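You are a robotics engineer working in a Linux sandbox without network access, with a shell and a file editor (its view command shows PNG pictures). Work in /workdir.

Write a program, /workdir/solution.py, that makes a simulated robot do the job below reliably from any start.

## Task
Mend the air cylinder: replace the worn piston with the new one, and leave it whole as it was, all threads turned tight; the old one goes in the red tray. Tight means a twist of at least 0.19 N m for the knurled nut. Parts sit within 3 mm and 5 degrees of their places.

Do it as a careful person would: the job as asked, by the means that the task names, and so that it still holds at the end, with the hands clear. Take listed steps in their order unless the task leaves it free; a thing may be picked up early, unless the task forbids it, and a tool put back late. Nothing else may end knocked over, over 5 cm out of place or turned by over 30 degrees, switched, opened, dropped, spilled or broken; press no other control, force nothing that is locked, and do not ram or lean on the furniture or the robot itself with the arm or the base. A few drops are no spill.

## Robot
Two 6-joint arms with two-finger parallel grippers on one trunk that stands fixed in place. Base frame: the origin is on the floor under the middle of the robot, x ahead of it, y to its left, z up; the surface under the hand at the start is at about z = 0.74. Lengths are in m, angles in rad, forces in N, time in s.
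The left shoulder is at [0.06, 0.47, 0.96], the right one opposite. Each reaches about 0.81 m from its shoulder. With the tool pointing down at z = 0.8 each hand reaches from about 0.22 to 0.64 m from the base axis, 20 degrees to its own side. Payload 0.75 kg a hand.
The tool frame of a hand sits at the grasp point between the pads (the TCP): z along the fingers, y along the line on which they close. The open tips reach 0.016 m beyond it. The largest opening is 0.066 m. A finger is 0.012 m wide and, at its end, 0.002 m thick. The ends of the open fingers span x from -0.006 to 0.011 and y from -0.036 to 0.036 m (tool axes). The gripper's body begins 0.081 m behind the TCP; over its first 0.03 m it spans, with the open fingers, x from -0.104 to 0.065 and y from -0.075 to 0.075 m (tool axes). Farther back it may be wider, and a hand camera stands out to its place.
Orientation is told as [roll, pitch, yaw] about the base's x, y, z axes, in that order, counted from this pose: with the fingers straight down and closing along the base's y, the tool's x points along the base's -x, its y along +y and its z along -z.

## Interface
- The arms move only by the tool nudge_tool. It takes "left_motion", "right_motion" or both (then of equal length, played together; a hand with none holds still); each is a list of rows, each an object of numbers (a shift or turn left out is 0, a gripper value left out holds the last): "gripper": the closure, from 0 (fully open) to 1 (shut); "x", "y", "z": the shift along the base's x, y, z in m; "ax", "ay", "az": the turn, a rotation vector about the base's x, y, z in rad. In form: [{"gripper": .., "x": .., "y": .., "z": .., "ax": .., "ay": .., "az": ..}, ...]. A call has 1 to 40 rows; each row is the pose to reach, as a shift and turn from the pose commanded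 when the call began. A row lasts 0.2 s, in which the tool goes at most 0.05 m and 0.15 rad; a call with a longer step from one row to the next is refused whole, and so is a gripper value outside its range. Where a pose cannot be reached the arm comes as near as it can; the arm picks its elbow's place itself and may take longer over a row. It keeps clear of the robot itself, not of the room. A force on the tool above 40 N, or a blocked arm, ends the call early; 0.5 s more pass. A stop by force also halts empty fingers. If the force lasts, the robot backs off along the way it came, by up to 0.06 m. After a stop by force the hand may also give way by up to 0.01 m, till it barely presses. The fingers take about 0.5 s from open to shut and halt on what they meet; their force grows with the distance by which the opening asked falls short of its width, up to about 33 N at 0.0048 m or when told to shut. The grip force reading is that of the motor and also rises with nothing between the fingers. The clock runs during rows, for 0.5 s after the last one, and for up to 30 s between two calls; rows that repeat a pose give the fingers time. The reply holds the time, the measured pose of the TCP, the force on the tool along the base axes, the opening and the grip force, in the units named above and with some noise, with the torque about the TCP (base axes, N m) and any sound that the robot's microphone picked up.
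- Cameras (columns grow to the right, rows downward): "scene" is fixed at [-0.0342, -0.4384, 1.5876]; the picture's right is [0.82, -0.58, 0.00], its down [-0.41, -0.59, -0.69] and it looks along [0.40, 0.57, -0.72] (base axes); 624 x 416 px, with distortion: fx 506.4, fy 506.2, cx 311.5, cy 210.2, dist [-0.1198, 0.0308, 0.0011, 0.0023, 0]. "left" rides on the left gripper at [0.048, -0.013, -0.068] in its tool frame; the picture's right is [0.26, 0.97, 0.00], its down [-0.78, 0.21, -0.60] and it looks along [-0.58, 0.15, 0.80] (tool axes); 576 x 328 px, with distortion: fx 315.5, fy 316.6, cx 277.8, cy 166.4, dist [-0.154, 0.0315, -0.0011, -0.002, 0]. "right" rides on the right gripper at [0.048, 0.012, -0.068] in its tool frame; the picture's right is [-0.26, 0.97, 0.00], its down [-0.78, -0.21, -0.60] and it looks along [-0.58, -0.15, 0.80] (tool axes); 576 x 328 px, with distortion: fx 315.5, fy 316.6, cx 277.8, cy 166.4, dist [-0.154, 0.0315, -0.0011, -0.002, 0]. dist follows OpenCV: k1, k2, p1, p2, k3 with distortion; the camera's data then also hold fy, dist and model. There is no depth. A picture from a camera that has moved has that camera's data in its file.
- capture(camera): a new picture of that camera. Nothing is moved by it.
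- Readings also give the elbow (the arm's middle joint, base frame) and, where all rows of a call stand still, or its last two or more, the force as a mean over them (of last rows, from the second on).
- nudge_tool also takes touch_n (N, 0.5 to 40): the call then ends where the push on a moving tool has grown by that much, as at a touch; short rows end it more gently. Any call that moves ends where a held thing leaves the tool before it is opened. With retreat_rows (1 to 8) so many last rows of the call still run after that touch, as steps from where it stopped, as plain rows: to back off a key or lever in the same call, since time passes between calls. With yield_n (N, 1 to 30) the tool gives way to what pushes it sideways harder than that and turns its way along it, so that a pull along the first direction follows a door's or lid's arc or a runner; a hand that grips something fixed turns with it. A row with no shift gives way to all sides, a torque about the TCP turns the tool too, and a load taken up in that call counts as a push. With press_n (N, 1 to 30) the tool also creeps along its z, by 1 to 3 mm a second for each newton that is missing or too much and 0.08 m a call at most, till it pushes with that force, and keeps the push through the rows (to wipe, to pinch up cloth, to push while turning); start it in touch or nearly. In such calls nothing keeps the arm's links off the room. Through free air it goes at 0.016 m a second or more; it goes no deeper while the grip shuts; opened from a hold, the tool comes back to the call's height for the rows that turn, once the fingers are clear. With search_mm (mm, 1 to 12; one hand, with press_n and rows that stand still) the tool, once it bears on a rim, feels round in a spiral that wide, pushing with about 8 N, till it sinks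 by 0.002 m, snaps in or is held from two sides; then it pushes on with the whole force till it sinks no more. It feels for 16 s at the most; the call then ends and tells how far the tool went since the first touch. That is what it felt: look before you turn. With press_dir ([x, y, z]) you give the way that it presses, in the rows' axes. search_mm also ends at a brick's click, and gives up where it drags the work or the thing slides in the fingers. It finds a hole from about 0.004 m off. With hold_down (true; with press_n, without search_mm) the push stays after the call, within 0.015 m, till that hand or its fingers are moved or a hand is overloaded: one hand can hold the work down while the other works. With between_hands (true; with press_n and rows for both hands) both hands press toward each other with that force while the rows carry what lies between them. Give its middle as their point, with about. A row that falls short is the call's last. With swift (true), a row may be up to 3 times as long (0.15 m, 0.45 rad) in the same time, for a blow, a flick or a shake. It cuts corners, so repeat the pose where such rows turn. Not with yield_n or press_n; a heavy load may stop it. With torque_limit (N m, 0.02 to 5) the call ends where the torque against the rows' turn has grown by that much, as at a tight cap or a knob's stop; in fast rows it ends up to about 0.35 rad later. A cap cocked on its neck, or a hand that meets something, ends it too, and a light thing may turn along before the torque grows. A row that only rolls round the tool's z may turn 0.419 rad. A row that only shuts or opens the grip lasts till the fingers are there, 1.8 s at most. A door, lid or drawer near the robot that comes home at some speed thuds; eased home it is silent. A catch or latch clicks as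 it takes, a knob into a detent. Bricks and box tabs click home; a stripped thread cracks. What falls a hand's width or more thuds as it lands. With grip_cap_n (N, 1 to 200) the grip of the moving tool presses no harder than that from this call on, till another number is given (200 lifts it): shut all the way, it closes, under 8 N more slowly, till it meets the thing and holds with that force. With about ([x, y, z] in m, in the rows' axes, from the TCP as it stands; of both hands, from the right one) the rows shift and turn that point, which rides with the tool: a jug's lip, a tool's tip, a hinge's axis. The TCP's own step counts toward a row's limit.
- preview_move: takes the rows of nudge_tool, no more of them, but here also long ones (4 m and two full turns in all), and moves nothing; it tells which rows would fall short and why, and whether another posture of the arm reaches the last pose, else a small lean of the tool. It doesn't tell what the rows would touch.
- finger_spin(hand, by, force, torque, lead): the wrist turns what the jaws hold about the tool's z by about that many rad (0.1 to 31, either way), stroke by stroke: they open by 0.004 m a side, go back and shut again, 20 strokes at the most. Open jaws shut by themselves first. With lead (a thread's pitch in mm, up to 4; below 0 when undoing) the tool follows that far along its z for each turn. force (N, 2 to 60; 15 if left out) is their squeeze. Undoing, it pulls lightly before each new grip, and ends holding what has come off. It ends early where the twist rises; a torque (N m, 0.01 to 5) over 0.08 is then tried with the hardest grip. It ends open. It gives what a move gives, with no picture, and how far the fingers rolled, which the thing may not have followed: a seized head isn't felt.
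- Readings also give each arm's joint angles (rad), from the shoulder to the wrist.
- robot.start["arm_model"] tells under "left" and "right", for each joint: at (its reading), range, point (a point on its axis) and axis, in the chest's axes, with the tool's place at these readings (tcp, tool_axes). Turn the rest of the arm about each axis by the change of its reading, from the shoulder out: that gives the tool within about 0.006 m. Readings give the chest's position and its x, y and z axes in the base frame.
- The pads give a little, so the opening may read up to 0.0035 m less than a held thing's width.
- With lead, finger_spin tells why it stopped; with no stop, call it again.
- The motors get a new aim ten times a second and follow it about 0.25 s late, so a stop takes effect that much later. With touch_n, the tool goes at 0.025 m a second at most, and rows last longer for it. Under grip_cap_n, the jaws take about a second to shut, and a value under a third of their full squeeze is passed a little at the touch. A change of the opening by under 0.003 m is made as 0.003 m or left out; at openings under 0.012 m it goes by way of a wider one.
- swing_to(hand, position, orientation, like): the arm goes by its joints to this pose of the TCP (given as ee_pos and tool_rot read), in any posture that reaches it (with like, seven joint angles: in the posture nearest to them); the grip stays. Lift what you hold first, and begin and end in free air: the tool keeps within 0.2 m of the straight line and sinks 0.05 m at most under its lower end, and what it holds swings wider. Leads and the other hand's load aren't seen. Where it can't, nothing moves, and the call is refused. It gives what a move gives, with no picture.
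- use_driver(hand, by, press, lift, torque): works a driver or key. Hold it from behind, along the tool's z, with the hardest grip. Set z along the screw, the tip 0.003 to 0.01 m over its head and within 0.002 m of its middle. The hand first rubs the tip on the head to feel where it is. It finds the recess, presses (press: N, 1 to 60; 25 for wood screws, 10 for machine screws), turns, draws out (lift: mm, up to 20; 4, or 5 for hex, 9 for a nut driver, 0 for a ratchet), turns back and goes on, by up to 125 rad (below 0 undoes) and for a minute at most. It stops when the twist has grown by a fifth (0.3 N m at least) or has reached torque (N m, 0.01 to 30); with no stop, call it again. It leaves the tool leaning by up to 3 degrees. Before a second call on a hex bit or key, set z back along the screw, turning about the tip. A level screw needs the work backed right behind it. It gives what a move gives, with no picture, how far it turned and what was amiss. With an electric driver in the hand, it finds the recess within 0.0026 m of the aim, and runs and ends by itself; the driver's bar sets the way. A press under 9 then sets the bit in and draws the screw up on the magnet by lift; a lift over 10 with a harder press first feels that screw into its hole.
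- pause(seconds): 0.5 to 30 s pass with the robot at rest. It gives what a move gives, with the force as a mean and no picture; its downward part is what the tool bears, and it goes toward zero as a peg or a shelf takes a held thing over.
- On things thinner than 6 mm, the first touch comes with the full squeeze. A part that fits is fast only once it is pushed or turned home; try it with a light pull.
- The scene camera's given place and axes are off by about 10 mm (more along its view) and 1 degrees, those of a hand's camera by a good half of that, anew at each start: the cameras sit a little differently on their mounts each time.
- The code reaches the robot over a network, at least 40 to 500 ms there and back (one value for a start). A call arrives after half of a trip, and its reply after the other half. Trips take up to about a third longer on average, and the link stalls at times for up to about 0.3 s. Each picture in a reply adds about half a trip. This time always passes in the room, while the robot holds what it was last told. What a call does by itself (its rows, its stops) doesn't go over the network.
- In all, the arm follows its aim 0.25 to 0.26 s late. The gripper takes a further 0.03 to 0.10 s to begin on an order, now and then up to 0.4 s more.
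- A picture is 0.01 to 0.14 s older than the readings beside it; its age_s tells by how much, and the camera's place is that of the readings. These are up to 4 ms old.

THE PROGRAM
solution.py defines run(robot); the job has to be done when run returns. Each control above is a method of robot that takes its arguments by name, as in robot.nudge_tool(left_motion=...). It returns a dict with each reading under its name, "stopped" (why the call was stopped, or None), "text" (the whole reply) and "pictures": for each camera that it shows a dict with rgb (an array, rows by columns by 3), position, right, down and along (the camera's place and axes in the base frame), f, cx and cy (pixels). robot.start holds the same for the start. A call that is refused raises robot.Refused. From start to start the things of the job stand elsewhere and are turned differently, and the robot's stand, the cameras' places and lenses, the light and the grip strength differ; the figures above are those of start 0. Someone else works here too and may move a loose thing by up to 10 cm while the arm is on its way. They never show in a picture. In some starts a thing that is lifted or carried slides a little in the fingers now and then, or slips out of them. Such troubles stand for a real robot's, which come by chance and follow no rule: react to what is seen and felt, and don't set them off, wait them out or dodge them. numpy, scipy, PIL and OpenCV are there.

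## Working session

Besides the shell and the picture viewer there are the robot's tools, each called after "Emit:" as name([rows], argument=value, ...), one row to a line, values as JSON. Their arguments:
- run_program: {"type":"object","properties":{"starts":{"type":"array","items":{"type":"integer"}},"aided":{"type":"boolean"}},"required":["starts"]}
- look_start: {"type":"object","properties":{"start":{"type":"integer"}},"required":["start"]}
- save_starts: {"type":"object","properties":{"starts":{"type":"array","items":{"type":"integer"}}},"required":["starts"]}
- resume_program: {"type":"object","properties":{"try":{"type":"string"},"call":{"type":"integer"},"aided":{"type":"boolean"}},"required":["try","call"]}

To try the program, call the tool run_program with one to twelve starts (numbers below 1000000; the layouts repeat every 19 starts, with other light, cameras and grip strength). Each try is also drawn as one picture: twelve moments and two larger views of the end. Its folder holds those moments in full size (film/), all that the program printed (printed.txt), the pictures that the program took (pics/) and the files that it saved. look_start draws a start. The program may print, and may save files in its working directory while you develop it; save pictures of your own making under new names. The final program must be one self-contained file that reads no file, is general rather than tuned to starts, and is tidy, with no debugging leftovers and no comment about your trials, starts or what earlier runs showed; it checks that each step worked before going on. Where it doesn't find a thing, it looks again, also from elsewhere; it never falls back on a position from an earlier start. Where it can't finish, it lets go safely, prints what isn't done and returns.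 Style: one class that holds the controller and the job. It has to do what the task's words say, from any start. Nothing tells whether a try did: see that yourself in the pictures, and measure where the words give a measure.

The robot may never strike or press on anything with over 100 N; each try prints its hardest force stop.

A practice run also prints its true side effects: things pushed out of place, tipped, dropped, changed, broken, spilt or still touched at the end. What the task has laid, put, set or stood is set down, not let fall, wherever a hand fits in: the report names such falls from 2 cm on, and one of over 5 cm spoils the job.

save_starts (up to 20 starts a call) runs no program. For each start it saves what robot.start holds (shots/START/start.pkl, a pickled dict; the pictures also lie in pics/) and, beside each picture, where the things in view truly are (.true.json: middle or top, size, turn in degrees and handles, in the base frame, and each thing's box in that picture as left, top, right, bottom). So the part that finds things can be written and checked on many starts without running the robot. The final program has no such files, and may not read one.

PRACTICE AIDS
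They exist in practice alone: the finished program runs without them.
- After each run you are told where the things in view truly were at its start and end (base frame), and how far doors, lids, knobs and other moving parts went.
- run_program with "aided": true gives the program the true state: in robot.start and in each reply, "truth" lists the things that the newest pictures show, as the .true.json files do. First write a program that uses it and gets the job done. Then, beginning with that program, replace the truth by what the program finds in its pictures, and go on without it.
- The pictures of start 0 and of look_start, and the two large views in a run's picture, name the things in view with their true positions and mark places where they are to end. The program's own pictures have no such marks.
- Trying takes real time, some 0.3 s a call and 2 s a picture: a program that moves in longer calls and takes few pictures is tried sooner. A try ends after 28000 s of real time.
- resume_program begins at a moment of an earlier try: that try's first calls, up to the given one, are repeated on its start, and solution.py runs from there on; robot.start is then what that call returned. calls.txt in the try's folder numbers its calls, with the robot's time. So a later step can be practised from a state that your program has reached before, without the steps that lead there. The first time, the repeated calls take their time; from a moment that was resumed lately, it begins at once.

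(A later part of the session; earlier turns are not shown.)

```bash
        cells = GRID[::2, ::2][free[::2, ::2]] + (TABLE - part.foot) * UP
        order = np.linalg.norm(cells - self.cylinder[:3, 3], axis=1).argsort()
        return [frame(cell, self.cylinder[:3, :3]) for cell in cells[order]]

    # ------------------------------------------------------------------------------ handling

    def pick(self, hand, part, lean):
        """Grip a located part and lift it free."""
        arm, fitted = self.arms[hand], self.height_on_seat(part) < np.inf
        if fitted and part.name == "nut":
            self.unscrew(hand, part, lean)
        else:
            grasp = self.grasp_pose(hand, part, lean)
            self.move(hand, self.reachable(hand, raised(grasp, 0.03)), grasp, speed=0.06, opening=part.span, learn=True)
            self.set_opening(hand, 0.0)
        if not self.holds(hand, part):
            raise RuntimeError("the fingers missed the %s" % part.name)
        grip = inverse(self.true_pose(hand)) @ part.pose
        arm.part, arm.load = part, part.weight
        arm.grip = shifted(grip, (0, -apply(grip, part.contact * UP)[1], 0))
        self.rise(hand, part.draw - self.height_on_seat(part) if fitted and part.weight else 0.03, 0.04)
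        self.measure_grip(hand)

    def measure_grip(self, hand):
        """See how the held part now lies in the fingers; returns the picture."""
        arm, view = self.arms[hand], self.look(hand)
        part, back = arm.part, inverse(self.mount(hand))
        contact = apply(arm.grip, part.contact * UP)
        spread = spread_about(inverse(arm.grip) @ frame(contact), [0.003, 0.0008, 0.003, 0.02, part.swing, 0.02])

        def edges_at(pose):
            return visible_edges(view, part.shapes, pose)

        guesses = [back @ turned_about(arm.grip, contact, (0, step * part.swing, 0)) for step in (0, -1, 1, -2, 2, -3, 3)]
        fits = [fit_edges(view, edges_at, guess, spread, (6, 4, 3, 2, 2)) for guess in guesses]
        if max(fit.score for fit in fits) < 0.65:
            guesses = [shifted(guess, slide * back[:3, 2]) for guess in guesses for slide in (-0.004, 0, 0.004, 0.008)]
            fits += [fit_edges(view, edges_at, guess, spread) for guess in slide_edges(view, edges_at, guesses, 24, 6)]
        fit = max(fits, key=merit)
        if fit.score > 0.45:
            arm.grip = inverse(back) @ fit.pose
            part.pose = self.true_pose(hand) @ arm.grip
        return view

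    def release(self, hand):
        """Hand the part's weight over, open the fingers and draw them off."""
        arm = self.arms[hand]
        part, arm.load = arm.part, 0.0
        if part.weight:
            self.move(hand, self.true_pose(hand))
        arm.part = None
        self.set_opening(hand, part.span)
        self.rise(hand, 0.05)

    def set_down(self, hand, target, yaw=None):
        self.travel(hand, self.carrying(hand, raised(target, 0.035), yaw))
        self.measure_grip(hand)
        self.move(hand, self.carrying(hand, raised(target, -0.002), yaw), speed=0.03)
        self.release(hand)

    def put_aside(self, hand):
        """Stand the held part on the nearest free place that the hand gets to."""
        arm, best = self.arms[hand], (np.inf, None, None)
        for target in self.free_places(arm.part):
            distance = apart(target, self.cylinder)
            if distance > min(best[0], 0.3):
                break
            for swing in SWINGS[:5]:
                yaw = self.outward(hand, target[:3, 3]) + swing
                with suppress(RuntimeError):
                    pose = self.carrying(hand, target, yaw)
                    tilt = tilt_of(pose @ arm.grip)
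                    if tilt < 0.25 and self.clearance(pose, arm.part) > 0.012 and distance + tilt + 0.02 * abs(swing) < best[0]:
                        best = (distance + tilt + 0.02 * abs(swing), target, yaw)
        if best[1] is None:
            raise RuntimeError("there is no free place for the %s" % arm.part.name)
        self.set_down(hand, *best[1:])

    def recover(self):
        """After a mishap, draw the hands off and stand whatever they still hold on the bench."""
        for hand, arm in self.arms.items():
            if arm.part:
                with suppress(RuntimeError):
                    self.rise(hand, max(self.cylinder[2, 3] + arm.part.seat[2, 3] + arm.part.draw - arm.part.pose[2, 3], 0.01), 0.04)
                    self.measure_grip(hand)
                    self.put_aside(hand)
            if not arm.part and not arm.parked:
                with suppress(RuntimeError):
                    self.anchor(hand)
                    self.set_opening(hand, max(self.opening(hand) + 0.008, STROKE_OPENING))
                    self.rise(hand, 0.05)

    def bring(self, part, target, arrived, place):
        """Take a part to where it belongs, as often as it takes for it to be seen there."""
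        trouble = "the %s did not get to its place" % part.name
        for _ in range(TRIES):
            try:
                hand, lean = self.locate(part, target())
                if arrived():
                    return
                self.pick(hand, part, lean)
                place(hand, part, lean)
            except RuntimeError as mishap:
                trouble = mishap
                self.recover()
                if any(arm.part for arm in self.arms.values()):
                    break
        raise RuntimeError(trouble)

    def align(self, hand, height):
        """Hold the part upright this far above its seat, after a fresh look at both."""
        part = self.arms[hand].part
        self.sight_cylinder(self.measure_grip(hand))
        self.move(hand, self.carrying(hand, raised(self.cylinder @ part.seat, height)), speed=0.04)

    def pass_rim(self, hand, rim, depth, wiggle):
        """Lower the held part past a rim that it may catch on, this far above its seat; feel round if it does."""
        part = self.arms[hand].part
        target = raised(self.cylinder @ part.seat, rim - depth)
        for attempt in range(3):
            if attempt:
                self.move(hand, self.carrying(hand, raised(target, depth + 0.008)), speed=0.04)
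                self.align(hand, rim + 0.004)
            self.move(hand, self.carrying(hand, target), speed=0.02)
            for size in (0.0, 0.5 * wiggle, wiggle):
                if size:
                    circle_round = [target @ frame(size * heading(angle), turn(12 * size * np.sin(1.5 * angle) * UP))
                                    for angle in np.linspace(0, 4 * np.pi, 25)]
                    self.follow(hand, [self.carrying(hand, pose) for pose in circle_round + [target]])
                if part.pose[2, 3] < target[2, 3] + depth - 0.0035:
                    return
        raise RuntimeError("the %s does not go in" % part.name)

    # ------------------------------------------------------------------------------ the nuts

    def nut_height(self, nut):
        return float(np.clip(nut.pose[2, 3] - self.cylinder[2, 3], 0, THREAD))

    def embrace(self, hand, nut, lean):
        """Centre the open fingers on a nut that sits on its stud, leaving the wrist wound as it is."""
        nut.pose = raised(self.cylinder @ nut.seat, self.nut_height(nut))
        goal = raised(self.grasp_pose(hand, nut, lean), max(0.002 + 0.016 * lean - self.nut_height(nut), 0))
        goal = goal @ frame(axes=turn((self.arms[hand].angles[5] - self.solve(hand, goal)[5]) * UP))
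        for _ in range(3):
            miss = self.true_pose(hand)[:3, 3] - goal[:3, 3]
            if norm(miss[:2]) < 0.002 and abs(miss[2]) < 0.0028:
                return
            self.move(hand, goal, speed=0.04)

    def stroke(self, hand, nut, lean, start, end, **options):
        """Take a new grip on a nut and turn it by rolling the wrist from start to end."""
        self.set_opening(hand, STROKE_OPENING)
        self.embrace(hand, nut, lean)
        self.roll(hand, start)
        self.roll(hand, end, opening=0.0, rise=0.6 * LEAD * (start - end), **options)
        if not self.holds(hand, nut):
            raise RuntimeError("the fingers came off a nut")
        nut.pose = raised(nut.pose, LEAD * (start - self.arms[hand].angles[5]))

    def unscrew(self, hand, nut, lean):
        """Turn a nut till a light pull lifts it; it ends gripped."""
        for _ in range(12):
            self.stroke(hand, nut, lean, SWEEP, -SWEEP)
            if self.nut_height(nut) > THREAD - 0.0003:
                before = self.true_pose(hand)
                self.rise(hand, 0.015, 0.04)
                lifted = self.true_pose(hand)[2, 3] - before[2, 3]
                if lifted > 0.004 and self.reading[hand + "_ft_force"][2] > -10:
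                    nut.pose = raised(self.cylinder @ nut.seat, THREAD + lifted)
                    return
                self.move(hand, before, speed=0.04)
        raise RuntimeError("a nut does not come off")

    def run_on(self, hand, nut, lean):
        """Set the held nut on its stud and run it down to just above the head."""
        arm, seat = self.arms[hand], self.cylinder @ nut.seat
        self.travel(hand, self.carrying(hand, raised(seat, STUD_TOP + 0.018)))
        self.align(hand, STUD_TOP + 0.006)
        if tilt_of(self.true_pose(hand)) > lean + 0.2:
            raise RuntimeError("a nut has tilted in the fingers")
        self.pass_rim(hand, STUD_TOP, STUD_TOP - THREAD + 0.002, 0.002)
        start = arm.angles[5]
        self.roll(hand, SWEEP, 0.25)
        arm.part, nut.pose = None, raised(seat, THREAD - LEAD * (arm.angles[5] - start))
        for _ in range(8):
            half = min((self.nut_height(nut) - 0.0005) / LEAD / 2, SWEEP)
            if half > 0.3:
                self.stroke(hand, nut, lean, -half, half, torque_limit=0.2)
        self.set_opening(hand, STROKE_OPENING)
        self.rise(hand, 0.05)

    def twist(self, hand):
        """The twist that the wrist exerts, from how far it lags behind its command."""
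        arm = self.arms[hand]
        return (arm.command[5] - arm.sag[5] - arm.angles[5]) * STIFFNESS[5]

    def tighten(self, nut, twist):
        """Turn a nut till it resists with this twist; returns how far the wrist turned."""
        hand, lean = self.locate(nut)
        if self.height_on_seat(nut) > 0.003:
            raise RuntimeError("a nut is not down on the head")
        turned = 0.0
        for _ in range(8):
            self.stroke(hand, nut, lean, -1.0, -1.0)
            while self.arms[hand].command[5] < 1.0:
                step = 0.08 if self.twist(hand) > 0.09 or turned < 0.2 else 0.2
                self.roll(hand, self.arms[hand].command[5] + step)
                turned += step
                if self.twist(hand) > twist:
                    self.roll(hand, self.arms[hand].angles[5])
                    self.set_opening(hand, STROKE_OPENING)
                    self.rise(hand, 0.05)
                    return turned
        raise RuntimeError("a nut does not get tight")

    # ------------------------------------------------------------------------------ the job

    def survey(self):
        for hand in HANDS:
            self.anchor(hand)
            for _ in range(3):
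                if self.calibrate_camera(hand):
                    break
                self.roll(hand, self.arms[hand].angles[5] + 0.4, opening=FULL_OPENING)
            self.park(hand)
        self.find_cylinder()
        for hand in HANDS:
            self.park(hand)
        views = self.overview()
        for view in views:
            fit = fit_standing(view, self.cylinder_shapes(), [self.cylinder], 30, [0.02, 0.02, 0.012, 0.015, 0.015, 0.03])
            if fit.score > 0.55 and fit.count > 200:
                self.corrections[view.camera] = self.cylinder @ inverse(fit.place)
                view.pose = self.corrections[view.camera] @ view.pose
                self.note_bench(view)
        self.find_tray(views)
        for view in chain(views, self.sweep(self.cylinder[:3, 3], 0.2)):
            self.new.pose = self.scan(view, self.new)
            if self.new.pose is not None:
                break
        else:
            raise RuntimeError("the new piston is not to be found")
        self.head_place = next(iter(self.free_places(self.head)), None)

    def on_bench(self, part):
        return part.pose[2, 3] + part.foot < TABLE + 0.008

    def take_off(self, part):
        self.bring(part, lambda: None, lambda: self.on_bench(part), lambda hand, *_: self.put_aside(hand))

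    def remove_nuts(self):
        left = list(self.nuts)
        while left:
            left.sort(key=lambda nut: self.arms[self.choose_arm(nut, None)[0]].parked)
            self.take_off(left.pop(0))

    def remove_head(self):
        self.take_off(self.head)
        self.head_place = None

    def in_tray(self):
        self.find_tray(self.overview())
        inside = np.abs(apply(inverse(self.tray), self.worn.pose[:3, 3])[:2]) < TRAY_SIZE[:2] / 2 - 0.03
        return self.on_bench(self.worn) and inside.all()

    def lay_in_tray(self, hand, part, lean):
        for _ in range(4):
            tray = self.tray
            self.travel(hand, self.carrying(hand, raised(tray, TRAY_SIZE[2] + 0.03)))
            self.find_tray([self.measure_grip(hand)] + self.overview())
            if apart(tray, self.tray) < 0.012:
                break
        if tilt_of(self.carrying(hand, self.tray) @ self.arms[hand].grip) > 0.2:
            raise RuntimeError("the tray is out of the %s arm's reach" % hand)
        self.set_down(hand, raised(self.tray, TRAY_FLOOR))

    def remove_piston(self):
        self.bring(self.worn, lambda: self.tray, self.in_tray, self.lay_in_tray)

    def lower_piston(self, hand, part, lean):
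        seat, rim = self.cylinder @ part.seat, MOUTH_TOP - BORE_FLOOR
        self.travel(hand, self.carrying(hand, raised(seat, part.draw)))
        self.align(hand, rim + 0.014)
        self.align(hand, rim + 0.006)
        self.pass_rim(hand, rim, 0.012, 0.005)
        self.pass_rim(hand, 0.008, 0.011, 0.003)
        self.release(hand)

    def lower_head(self, hand, part, lean):
        self.travel(hand, self.carrying(hand, raised(self.cylinder, part.draw + 0.005)))
        self.align(hand, ROD_TOP - part.foot + 0.006)
        self.pass_rim(hand, ROD_TOP - part.foot, 0.012, 0.004)
        self.align(hand, STUD_TOP - part.foot + 0.006)
        self.pass_rim(hand, STUD_TOP - part.foot, 0.01, 0.004)
        self.pass_rim(hand, 0.007, 0.01, 0.002)
        self.release(hand)

    def fit(self, part, place):
        self.bring(part, lambda: self.cylinder @ part.seat, lambda: self.height_on_seat(part) < 0.003, place)

    def fit_piston(self):
        self.fit(self.new, self.lower_piston)

    def fit_head(self):
        self.fit(self.head, self.lower_head)
        self.head.seated = True

    def fit_nuts(self):
        for nut in self.nuts:
            self.fit(nut, self.run_on)

    def tighten_nuts(self):
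        """Crosswise: all snug, then round after round till none gives any more."""
        for twist in (SNUG, TIGHT, TIGHT, TIGHT):
            turned = [self.tighten(nut, twist) for nut in self.nuts]
            if twist == TIGHT and max(turned[:3]) < 0.35:
                return

    def steps(self):
        return [("finding the parts", self.survey), ("taking off the nuts", self.remove_nuts),
                ("lifting off the head", self.remove_head), ("putting the worn piston in the tray", self.remove_piston),
                ("fitting the new piston", self.fit_piston), ("fitting the head", self.fit_head),
                ("running on the nuts", self.fit_nuts), ("tightening the nuts", self.tighten_nuts)]

    def run(self):
        steps = self.steps()
        try:
            while steps:
                steps[0][1]()
                steps.pop(0)
            print("The cylinder is mended.")
        except RuntimeError as trouble:
            print("Stopped because %s. Not done: %s." % (trouble, ", ".join(name for name, _ in steps)))
            self.recover()
        for hand in HANDS:
            with suppress(RuntimeError):
                self.park(hand)


def run(robot):
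    CylinderRepair(robot).run()
E
python3 - <<'E'
s=open('/workdir/src/a_geom.py').read()
s=s.replace("from types import","from contextlib import suppress\nfrom itertools import chain\nfrom types import")
s=s.replace("SWEEP = 2.9 ","SWINGS = np.array([0.0, -0.5, 0.5, -1.0, 1.0, -1.5, 1.5, -2.1, 2.1, -2.7, 2.7])     # turns of the hand to choose from\nSWEEP = 2.9 ")
open('/workdir/src/a_geom.py','w').write(s)
s=open('/workdir/src/e_job.py').read()
old=s[s.index("        more = self.sweep(middle, 0.2)"):s.index("        self.tray = pose\n")+len("        self.tray = pose\n")]
s=s.replace(old,'''        for more in chain([[]], ([view] for view in self.sweep(middle, 0.2))):
            views = views + more
            pose = fit_tray(views, middle, self.tray)
            if pose is not None:
                self.tray = pose
                return
        raise RuntimeError("the red tray is not to be found")
''')
open('/workdir/src/e_job.py','w').write(s)
E
cat > dev/hooks.py <<'E'

import pickle, time, os, traceback, copy
np.set_printoptions(precision=4,suppress=True,linewidth=220)
_LOG=open('dev.log','w',buffering=1)
def log(*a): print(*a,file=_LOG)
def mm(v): return np.round(np.asarray(v)*1e3,1)
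def overlay(view,items,name,sc=2):
    im=cv2.resize((255*(view.image.clip(0,255)/255.)**.75).astype(np.uint8),None,fx=sc,fy=sc,interpolation=cv2.INTER_CUBIC)
    for (shapes,pose),col in zip(items,((0,255,0),(255,0,255),(0,255,255),(255,255,0))*3):
        e=visible_edges(view,shapes,pose,[i for i in items if i[0] is not shapes])
        for p in project(view,apply(pose,e[:,:3])): cv2.circle(im,tuple(np.round((p+.5)*sc-.5).astype(int).tolist()),1,col,-1)
    cv2.imwrite(name,im[...,::-1])
_fs=fit_standing; _fe=fit_edges; _ft=fit_tray; FITS=[]; EFITS=[]
def fit_standing(*a,**k):
    f=_fs(*a,**k); FITS.append((round(f.score,2),f.count)); return f
def fit_edges(*a,**k):
    f=_fe(*a,**k); EFITS.append(f); return f
TN={'nut':'knurled nut','head':'cylinder head'}
class Dev(CylinderRepair):
    n=0; truth=None; shift=None; depth=0
    def call(self,name,**k):
        try: rep=super().call(name,**k)
        except RuntimeError as e: self.n+=1; log('!! REFUSED',name,e); raise
        self.n+=1
        if rep.get('truth'): self.truth=rep['truth']
        extra=[l for l in rep['text'].split('\n') if not l.startswith(('clock','left_','right_','chest','left joints','right joints','taken','stops so far'))]
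        if extra: log('!! #%d t=%s'%(self.n,rep.get('clock')),name,'|',' / '.join(extra)[:230])
        return rep
    def look(self,camera):
        v=super().look(camera); v.n=self.n
        d={k:x for k,x in vars(v).items() if k not in('image','maps')}
        os.makedirs('caps',exist_ok=True); cv2.imwrite('caps/%04d_%s.png'%(self.n,camera),v.image.round().clip(0,255).astype(np.uint8)[...,::-1])
        d['free']=np.packbits(d['free']); d['truth']=self.truth; d['cyl']=self.cylinder
        d['parts']=[(p.pose,p.seated) for p in self.parts]; d['grips']={h:(a.grip if a.part else None) for h,a in self.arms.items()}
        if camera in HANDS: d['tool']=self.true_pose(camera); d['opening']=self.opening(camera)
        pickle.dump(d,open('caps/%04d_%s.pkl'%(self.n,camera),'wb'))
        return v
    def show(self,h,tag='',ref=None):
        a=self.arms[h]; P=self.true_pose(h); r=self.reading
        ref=np.zeros(3) if ref is None else ref
        log('  #%d'%self.n,h[0],tag,'pos',*mm(P[:3,3]-ref),'| tilt %.2f'%tilt_of(P),'q7 %.2f'%a.angles[5],'| lag',*mm(a.command-self.holding_command(h,a.angles)).round().astype(int),'| F',*r[h+'_ft_force'],'Mz',r[h+'_ft_torque'][2],'| open',r[h+'_opening'],r[h+'_finger_force'])
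    def vs(self,part,pose=None):
        pose=part.pose if pose is None else pose
        if not self.truth or self.cylinder is None: return ''
        if self.shift is None:
            t=[t for t in self.truth if t['name']=='cylinder head' and 'centre' in t]
            if not t: return ''
            self.shift=np.r_[np.array(t[0]['centre'][:2])-self.cylinder[:2,3],0]
        c=apply(pose,(0,0,{'nut':.0085,'head':.001}.get(part.name,.0625)))+self.shift
        t=[t for t in self.truth if t['name']==TN.get(part.name,part.name) and 'centre' in t]
        if not t: return 'truth ?'
        t=min(t,key=lambda t:norm(t['centre']-c)); return 'err %s tilt %.1f/%s'%(mm(c-t['centre']),np.degrees(tilt_of(pose)),t['tilt'])
    def rel(self,pose): return None if pose is None else mm(pose[:3,3]-self.cylinder[:3,3])
    def calibrate_camera(self,h):
        EFITS.clear(); r=super().calibrate_camera(h); log('cam',h,round(max(f.score for f in EFITS),2)); return r
    def sight_cylinder(self,view,search=False):
        EFITS.clear(); e=inverse(view.pose)@self.cylinder; r=super().sight_cylinder(view,search)
        f=max(EFITS+[no_fit(e)],key=merit); log('  #%d'%self.n,'sight',view.camera,r,'%.2f'%f.score,f.count,*mm(offset_of(inverse(e)@f.pose))); return r
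    def fit_near(self,view,part):
        FITS.clear(); p=super().fit_near(view,part); log(' #%d'%self.n,'near',part.name,FITS,self.rel(p),self.vs(part,p) if p is not None else 'NONE '+self.vs(part)); return p
    def scan(self,view,part,taken=()):
        FITS.clear(); p=super().scan(view,part,taken); log(' #%d'%self.n,'scan',view.camera,part.name,FITS,self.rel(p),self.vs(part,p) if p is not None else ''); return p
    def find_tray(self,views):
        super().find_tray(views); log(' #%d'%self.n,'tray',self.rel(self.tray),round(np.degrees(bearing(self.tray[:3,0]))),[(np.round(np.array(t['centre'])-self.cylinder[:3,3]-self.shift,3),t['yaw']) for t in self.truth or [] if t['name']=='red tray' and 'centre' in t and self.shift is not None][:1])
    def locate(self,part,target=None):
        h,l=super().locate(part,target); log(' #%d'%self.n,'located',part.name,h,'lean %.2f'%l); return h,l
    def measure_grip(self,h):
        EFITS.clear(); a=self.arms[h]; g=a.grip; v=super().measure_grip(h); f=max(EFITS,key=merit)
        log('  #%d'%self.n,'grip',a.part.name,'%.2f'%f.score,f.count,len(EFITS),'contact',mm(apply(a.grip,a.part.contact*UP)),'axis',a.grip[:2,2].round(3),'at',self.rel(a.part.pose),self.vs(a.part),'F',self.reading[h+'_ft_force']); return v
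    def stroke(self,h,nut,lean,s,e,**o):
        try: super().stroke(h,nut,lean,s,e,**o)
        finally: self.show(h,'stroke %.1f h=%.1f'%(e,self.nut_height(nut)*1e3),apply(self.cylinder,nut.seat[:3,3]))
    def rise(self,h,height,speed=0.08):
        P=self.true_pose(h); super().rise(h,height,speed)
        if speed<0.05: self.show(h,'rise %.3f'%height,P[:3,3])
    def twist(self,h):
        t=super().twist(h)
        if self.__dict__.get('tn')!=self.n: self.tn=self.n; self.tw.append('%.2f:%.2f/%.2f'%(self.arms[h].angles[5],t,self.reading[h+'_ft_torque'][2]))
        return t
    def tighten(self,nut,tw):
        self.tw=[]
        try: r=super().tighten(nut,tw); log(' tightened',self.nuts.index(nut),tw,round(r,2)); return r
        finally: log('   ',*self.tw)
    inrim=False
    def follow(self,h,poses,**o):
        super().follow(h,poses,**o)
        if self.inrim: p=self.arms[h].part; self.show(h,'rim %d part %s'%(len(poses),mm(p.pose[:3,3]-(self.cylinder@p.seat)[:3,3])),poses[-1][:3,3])
    def pass_rim(self,h,rim,depth,w):
        self.inrim=True; log('  pass_rim',rim,depth)
        try: super().pass_rim(h,rim,depth,w)
        finally: self.inrim=False
    def set_down(self,h,target,yaw=None):
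        log(' #%d set_down'%self.n,self.arms[h].part.name,self.rel(target)); super().set_down(h,target,yaw)
    def release(self,h):
        p=self.arms[h].part; self.show(h,'release z=%s'%mm(p.pose[2,3]+p.foot-TABLE)); super().release(h)
    def recover(self):
        log('!! RECOVER',traceback.format_exc(limit=-4)[-700:]); super().recover()
    def steps(self):
        def wrap_(k,name,f):
            def g():
                log('== #%d t=%s %s cpu %.0f'%(self.n,self.reading['clock'],name,time.process_time())); self.step=k; self.dump('s%d'%k); f()
            return name,g
        return [wrap_(k,n,f) for k,(n,f) in enumerate(super().steps())][self.first:self.last]
    first=0; last=99
    def dump(self,name):
        d={k:v for k,v in self.__dict__.items() if k not in('robot','reading')}
        pickle.dump(d,open(name+'.pkl','wb'))
    @classmethod
    def load(cls,robot,path):
        s=cls.__new__(cls); s.__dict__.update(pickle.load(open(path,'rb'))); s.robot=robot; s.reading=robot.start
        for p in s.parts: vars(p).update({'nut':NUT,'head':HEAD}.get(p.name,PISTON))
        s.first=s.step
        return s
E
cat > dev/full.py <<'E'
def run(robot):
    j=Dev(robot); j.truth=robot.start.get('truth'); j.run(); log('END',j.n,j.reading['clock'])
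E
cat > dev/part.py <<'E'
def run(robot):
    j=Dev(robot); j.truth=robot.start.get('truth'); j.last=1; j.run(); j.step=1; j.dump('s1'); log('END',j.n,j.reading['clock'],j.rel(j.head_place))
    cv2.imwrite('bench.png',j.bench[::-1,::-1].astype(np.uint8)*255)
E
dev/build.sh dev/part.py; python3 -m pyflakes solution.py 2>&1 | head; wc -l src/*; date
```

```text
python3.13: No module named pyflakes
  180 src/a_geom.py
  344 src/b_vision.py
   44 src/c_parts.py
  327 src/d_ctrl.py
  507 src/e_job.py
 1402 total
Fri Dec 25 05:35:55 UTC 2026
```

Emit:
run_program(starts=[1,3,8,13], aided=true)

```text
start 1: the program ran to its end; ended at 93 s after 45 calls; force stops 0; side effects: none; picture: runs/016_start1/film.png
truly, at the start (base frame, m): new piston middle [0.387, 0.104, 0.802], turned -128.0 degrees; cylinder head middle [0.476, -0.11, 0.839], turned -90.0 degrees; knurled nut middle [0.438, -0.072, 0.846], turned -90.0 degrees; knurled nut middle [0.514, -0.072, 0.846], turned -90.0 degrees; knurled nut middle [0.438, -0.148, 0.846], turned -90.0 degrees; knurled nut middle [0.514, -0.148, 0.846], turned -90.0 degrees; worn piston middle [0.476, -0.11, 0.832], turned -90.0 degrees; red tray top [0.547, 0.096, 0.744], turned -96.0 degrees; black lead middle [0.438, 0.29, 0.743]; red tray middle [0.547, 0.096, 0.755], turned -96.0 degrees
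truly, at the end (base frame, m): new piston middle [0.387, 0.104, 0.802], turned -128.0 degrees; cylinder head middle [0.476, -0.11, 0.839], turned -90.0 degrees; knurled nut middle [0.438, -0.072, 0.846], turned -90.0 degrees; knurled nut middle [0.514, -0.072, 0.846], turned -90.0 degrees; knurled nut middle [0.438, -0.148, 0.846], turned -90.0 degrees; knurled nut middle [0.514, -0.148, 0.846], turned -90.0 degrees; worn piston middle [0.476, -0.11, 0.832], turned -90.0 degrees; red tray top [0.547, 0.096, 0.744], turned -96.0 degrees; black lead middle [0.438, 0.39, 0.743]; black lead middle [0.438, 0.29, 0.743]; black plug middle [0.562, 0.415, 0.746], turned -90.0 degrees; black plug middle [0.562, 0.464, 0.746], turned -90.0 degrees; black plug middle [0.562, 0.365, 0.746], turned -90.0 degrees; black plug middle [0.562, 0.315, 0.746], turned -90.0 degrees; black plug middle [0.562, 0.265, 0.746], turned -90.0 degrees
The cylinder is mended.

start 3: the program ran to its end; ended at 92 s after 49 calls; force stops 0; side effects: none; picture: runs/016_start3/film.png
truly, at the start (base frame, m): new piston middle [0.333, 0.22, 0.802], turned 21.0 degrees; cylinder head middle [0.426, -0.01, 0.839], turned -90.0 degrees; knurled nut middle [0.388, 0.028, 0.846], turned -90.0 degrees; knurled nut middle [0.464, 0.028, 0.846], turned -90.0 degrees; knurled nut middle [0.388, -0.048, 0.846], turned -90.0 degrees; knurled nut middle [0.464, -0.048, 0.846], turned -90.0 degrees; worn piston middle [0.426, -0.01, 0.832], turned -90.0 degrees; red tray top [0.52, 0.146, 0.744], turned 75.0 degrees; red tray middle [0.52, 0.146, 0.755], turned 75.0 degrees; black lead middle [0.388, 0.39, 0.743]; black plug middle [0.512, 0.365, 0.746], turned -90.0 degrees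; black plug middle [0.512, 0.415, 0.746], turned -90.0 degrees; black lead middle [0.388, 0.49, 0.743]
truly, at the end (base frame, m): new piston middle [0.333, 0.22, 0.802], turned 21.0 degrees; cylinder head middle [0.426, -0.01, 0.839], turned -90.0 degrees; knurled nut middle [0.388, 0.028, 0.846], turned -90.0 degrees; knurled nut middle [0.464, 0.028, 0.846], turned -90.0 degrees; knurled nut middle [0.388, -0.048, 0.846], turned -90.0 degrees; knurled nut middle [0.464, -0.048, 0.846], turned -90.0 degrees; worn piston middle [0.426, -0.01, 0.832], turned -90.0 degrees; red tray top [0.52, 0.146, 0.744], turned 75.0 degrees; black lead middle [0.388, 0.39, 0.743]; black plug middle [0.512, 0.465, 0.746], turned -90.0 degrees; black plug middle [0.512, 0.415, 0.746], turned -90.0 degrees; black plug middle [0.512, 0.515, 0.746], turned -90.0 degrees; black plug middle [0.512, 0.365, 0.746], turned -90.0 degrees
The cylinder is mended.

start 8: the program ran to its end; ended at 92 s after 46 calls; force stops 0; side effects: none; picture: runs/016_start8/film.png
truly, at the start (base frame, m): new piston middle [0.332, 0.173, 0.802], turned 116.0 degrees; cylinder head middle [0.426, -0.06, 0.839], turned -90.0 degrees; knurled nut middle [0.388, -0.022, 0.846], turned -90.0 degrees; knurled nut middle [0.464, -0.022, 0.846], turned -90.0 degrees; knurled nut middle [0.388, -0.098, 0.846], turned -90.0 degrees; knurled nut middle [0.464, -0.098, 0.846], turned -90.0 degrees; worn piston middle [0.426, -0.06, 0.832], turned -90.0 degrees; red tray top [0.495, 0.106, 0.744], turned -105.0 degrees; red tray middle [0.495, 0.106, 0.755], turned -105.0 degrees; black lead middle [0.388, 0.34, 0.743]; black plug middle [0.512, 0.315, 0.746], turned -90.0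 degrees; black plug middle [0.512, 0.365, 0.746], turned -90.0 degrees; black lead middle [0.388, 0.44, 0.743]; black plug middle [0.512, 0.415, 0.746], turned -90.0 degrees
truly, at the end (base frame, m): new piston middle [0.332, 0.173, 0.802], turned 116.0 degrees; cylinder head middle [0.426, -0.06, 0.839], turned -90.0 degrees; knurled nut middle [0.388, -0.022, 0.846], turned -90.0 degrees; knurled nut middle [0.464, -0.022, 0.846], turned -90.0 degrees; knurled nut middle [0.388, -0.098, 0.846], turned -90.0 degrees; knurled nut middle [0.464, -0.098, 0.846], turned -90.0 degrees; worn piston middle [0.426, -0.06, 0.832], turned -90.0 degrees; red tray top [0.495, 0.106, 0.744], turned -105.0 degrees; black lead middle [0.388, 0.44, 0.743]; black lead middle [0.388, 0.34, 0.743]; black plug middle [0.512, 0.465, 0.746], turned -90.0 degrees; black plug middle [0.512, 0.415, 0.746], turned -90.0 degrees; black plug middle [0.512, 0.514, 0.746], turned -90.0 degrees; black plug middle [0.512, 0.365, 0.746], turned -90.0 degrees; black plug middle [0.512, 0.315, 0.746], turned -90.0 degrees
The cylinder is mended.

start 13: the program ran to its end; ended at 97 s after 43 calls; force stops 0; side effects: none; picture: runs/016_start13/film.png
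truly, at the start (base frame, m): new piston middle [0.336, 0.075, 0.802], turned 49.0 degrees; cylinder head middle [0.426, -0.11, 0.839], turned -90.0 degrees; knurled nut middle [0.388, -0.072, 0.846], turned -90.0 degrees; knurled nut middle [0.464, -0.072, 0.846], turned -90.0 degrees; knurled nut middle [0.388, -0.148, 0.846], turned -90.0 degrees; knurled nut middle [0.464, -0.148, 0.846], turned -90.0 degrees; worn piston middle [0.426, -0.11, 0.832], turned -90.0 degrees; red tray top [0.504, 0.082, 0.744], turned -96.0 degrees; red tray middle [0.504, 0.082, 0.755], turned -96.0 degrees; black lead middle [0.388, 0.29, 0.743]; black plug middle [0.512, 0.265, 0.746], turned -90.0 degrees; black lead middle [0.388, 0.39, 0.743]
truly, at the end (base frame, m): new piston middle [0.336, 0.075, 0.802], turned 49.0 degrees; cylinder head middle [0.426, -0.11, 0.839], turned -90.0 degrees; knurled nut middle [0.388, -0.072, 0.846], turned -90.0 degrees; knurled nut middle [0.464, -0.072, 0.846], turned -90.0 degrees; knurled nut middle [0.388, -0.148, 0.846], turned -90.0 degrees; knurled nut middle [0.464, -0.148, 0.846], turned -90.0 degrees; worn piston middle [0.426, -0.11, 0.832], turned -90.0 degrees; red tray top [0.504, 0.082, 0.744], turned -96.0 degrees; black lead middle [0.388, 0.39, 0.743]; black lead middle [0.388, 0.29, 0.743]; black plug middle [0.512, 0.464, 0.746], turned -90.0 degrees; black plug middle [0.512, 0.415, 0.746], turned -90.0 degrees; black plug middle [0.512, 0.365, 0.746], turned -90.0 degrees; black plug middle [0.512, 0.315, 0.746], turned -90.0 degrees; black plug middle [0.512, 0.265, 0.746], turned -90.0 degrees
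The cylinder is mended.
```

```bash
cd /workdir && ls && ls runs | tail -20 && wc -l src/*.py dev/*.py && cat src/a_geom.py
```

```text
__pycache__
dev
pics
runs
shots
solution.py
src
start0
003_start4
003_start6
004_start0
005_start0
006_start0
007_start0
008_start0
009_start0
010_start0
011_start0
011_start1
011_start2
012_start0
013_start0
014_start0
015_start0
016_start1
016_start13
016_start3
016_start8
   180 src/a_geom.py
   344 src/b_vision.py
    44 src/c_parts.py
   327 src/d_ctrl.py
   507 src/e_job.py
    85 dev/an1.py
    30 dev/an2.py
    32 dev/an3.py
    26 dev/an4.py
    24 dev/an5.py
    44 dev/an6.py
    21 dev/an7.py
    10 dev/crop.py
    24 dev/e10.py
    35 dev/e11.py
    46 dev/e12.py
    30 dev/e2.py
    26 dev/e3.py
    29 dev/e4.py
    36 dev/e5.py
    41 dev/e6.py
    32 dev/e7.py
    39 dev/e8.py
    30 dev/e9.py
     2 dev/full.py
   113 dev/hooks.py
    28 dev/hull.py
    60 dev/kin.py
     5 dev/lib.py
    15 dev/mont.py
     3 dev/part.py
    20 dev/t_fing.py
    29 dev/t_geo.py
    32 dev/t_geo2.py
    33 dev/t_geo3.py
    15 dev/t_nut.py
    23 dev/t_scan.py
    80 dev/vis.py
  2500 total
"""Mend the air cylinder: swap the worn piston for the new one and close the cylinder again.

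The hand cameras are calibrated on the fingertips and the arms on the cylinder itself; all parts
are then located by fitting their outlines to the pictures. Poses are 4x4 matrices in a level
world frame that nearly coincides with the robot's base frame.
"""
from contextlib import suppress
from itertools import chain
from types import SimpleNamespace as Record

import cv2
import numpy as np
from scipy.spatial import ConvexHull
from scipy.spatial.transform import Rotation

HANDS = ("left", "right")
TRIES = 6
JOINTS = [0, 1, 3, 4, 5, 6]                   # the readings hold one joint that does not move
TOOL_DOWN = np.diag([-1.0, 1.0, -1.0])
UP = np.array([0.0, 0.0, 1.0])
TABLE = 0.74
CELL = 0.005
GRID = np.stack(np.meshgrid(np.arange(0.1, 0.8, CELL), np.arange(-0.55, 0.55, CELL), 0.0, indexing="ij"), -1)[:, :, 0]
WRIST = 0.2                                   # from the wrist's centre to the TCP
FULL_OPENING = 0.066
FINGER = np.array([(-0.0017, 0, 0.016), (0.0082, 0, 0.016), (0.0082, 0.002, 0.016), (-0.0017, 0.002, 0.016),
                   (0.0142, 0.002, -0.014), (0.0142, 0.015, -0.014), (-0.0196, 0.0049, -0.034), (-0.032, 0.008, -0.068),
                   (0.021, 0.06, -0.014), (-0.032, 0.06, -0.068), (0.025, 0.008, -0.05)])
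STRETCH = 0.6                                 # the farthest that the wrist is taken from the shoulder

# The joints rest SAG short of their command; the shoulder's friction adds or takes FRICTION.
SAG = np.array([0.0, -0.019, -0.006, 0.0, -0.001, 0.0])
FRICTION = np.array([0.0, 0.013, 0.0, 0.0, 0.0, 0.0])
STIFFNESS = np.array([86.0, 300.0, 200.0, 60.0, 70.0, 7.7])

SWINGS = np.array([0.0, -0.5, 0.5, -1.0, 1.0, -1.5, 1.5, -2.1, 2.1, -2.7, 2.7])     # turns of the hand to choose from
SWEEP = 2.9                                   # half of the wrist's stroke on a nut
STROKE_OPENING = 0.031                        # clears both the nut and the piston rod
SNUG, TIGHT = 0.13, 0.29                      # twists as the wrist feels them, its own friction included


# ---------------------------------------------------------------------------------- geometry

def turn(vector):
    """The rotation matrix of a rotation vector."""
    return cv2.Rodrigues(np.asarray(vector, float))[0]


def turn_vector(matrix):
    return Rotation.from_matrix(matrix).as_rotvec()


def frame(position=(0, 0, 0), axes=None):
    pose = np.eye(4)
    pose[:3, 3] = position
    if axes is not None:
        pose[:3, :3] = axes
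    return pose


def inverse(pose):
    return frame(-pose[:3, :3].T @ pose[:3, 3], pose[:3, :3].T)


def apply(pose, points):
    return np.asarray(points, float) @ pose[:3, :3].T + pose[:3, 3]


def offset(six):
    """The pose made of a shift and a rotation vector."""
    return frame(six[:3], turn(six[3:]))


def offset_of(pose):
    return np.r_[pose[:3, 3], turn_vector(pose[:3, :3])]


def spread_about(origin, deviations):
    """The covariance of a pose that may shift along and turn about the axes of a frame in it."""
    axes = origin[:3, :3]
    carry = np.block([[axes, np.cross(origin[:3, 3], axes.T).T], [np.zeros((3, 3)), axes]])
    return carry @ np.diag(np.square(deviations)) @ carry.T


def turned_about(pose, point, vector):
    return frame(point, turn(vector)) @ shifted(pose, -np.asarray(point))


def shifted(pose, shift):
    return frame(pose[:3, 3] + shift, pose[:3, :3])


def raised(pose, height):
    return shifted(pose, height * UP)


def between(a, b, share):
    way = turn_vector(b[:3, :3] @ a[:3, :3].T)
    return frame(a[:3, 3] + share * (b[:3, 3] - a[:3, 3]), turn(share * way) @ a[:3, :3])


def eased(start, goal, speed):
    """The rows of a straight move that starts and ends gently."""
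    way = pose_error(goal, start)
    count = int(1.4 * max(norm(way[:3]) / (0.2 * speed), norm(way[3:]) / 0.1)) + 1
    share = np.arange(1, count + 1) / count
    return [between(start, goal, s) for s in 0.2 * share + 0.8 * share * share * (3 - 2 * share)]


def norm(vector):
    return float(np.linalg.norm(vector))


def apart(a, b):
    """The level distance between two poses."""
    return norm(a[:2, 3] - b[:2, 3])


def heading(angle):
    return np.array([np.cos(angle), np.sin(angle), 0.0])


def bearing(vector):
    return float(np.arctan2(vector[1], vector[0]))


def wrap(angle, period=2 * np.pi):
    return (angle + period / 2) % period - period / 2


def tilt_of(pose):
    return float(np.arccos(np.clip(abs(pose[2, 2]), 0, 1)))


def yaw_of(tool):
    return bearing(tool[:3, 1]) - np.pi / 2


def tool_pose(position, yaw, lean=0.0):
    """Fingers down, with the camera looking and the fingertips leaning toward yaw."""
    return frame(position, turn(lean * np.cross(heading(yaw), UP)) @ turn(yaw * UP) @ TOOL_DOWN)


def hand_points(opening):
    """Points on the underside of the hand, in the tool frame."""
    fingers = [(x * half, y * (opening / 2 + out), z) for x in (-1, 1) for y in (-1, 1)
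               for half, out, z in ((0.008, 0.003, 0.016), (0.012, 0.01, 0), (0.016, 0.017, -0.016), (0.03, 0.027, -0.04))]
    rail = [(x, y, -0.072) for x in np.linspace(-0.03, 0.065, 7) for y in np.linspace(-0.077, 0.077, 11)]
    block = [(x, y, -0.09) for x in np.linspace(-0.112, -0.04, 6) for y in np.linspace(-0.05, 0.05, 7)]
    return np.array(fingers + rail + block)


def forward(arm, angles):
    """The tool's pose at these joint angles, and its Jacobian."""
    pose, axes, points = np.eye(4), [], []
    for axis, point, angle in zip(arm.axes, arm.points, angles - arm.zero):
        axes.append(pose[:3, :3] @ axis)
        points.append(apply(pose, point))
        rotation = turn(axis * angle)
        pose = pose @ frame(point - rotation @ point, rotation)
    pose = pose @ arm.tool
    axes = np.array(axes)
    return pose, np.r_[np.cross(axes, pose[:3, 3] - np.array(points)).T, axes.T]


def pose_error(goal, pose):
    return np.r_[goal[:3, 3] - pose[:3, 3], turn_vector(goal[:3, :3] @ pose[:3, :3].T)]


def backward(arm, goal, angles):
    """Joint angles for a tool pose, starting from the given ones, and the error that is left."""
    for _ in range(40):
        pose, jacobian = forward(arm, angles)
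        error = pose_error(goal, pose)
        if np.abs(error).max() < 2e-6:
            break
        step = jacobian.T @ np.linalg.solve(jacobian @ jacobian.T + 1e-6 * np.eye(6), error)
        angles = np.clip(angles + step * min(1.0, 0.4 / np.abs(step).max()), *arm.limits)
    return angles, np.abs(error).max()
```

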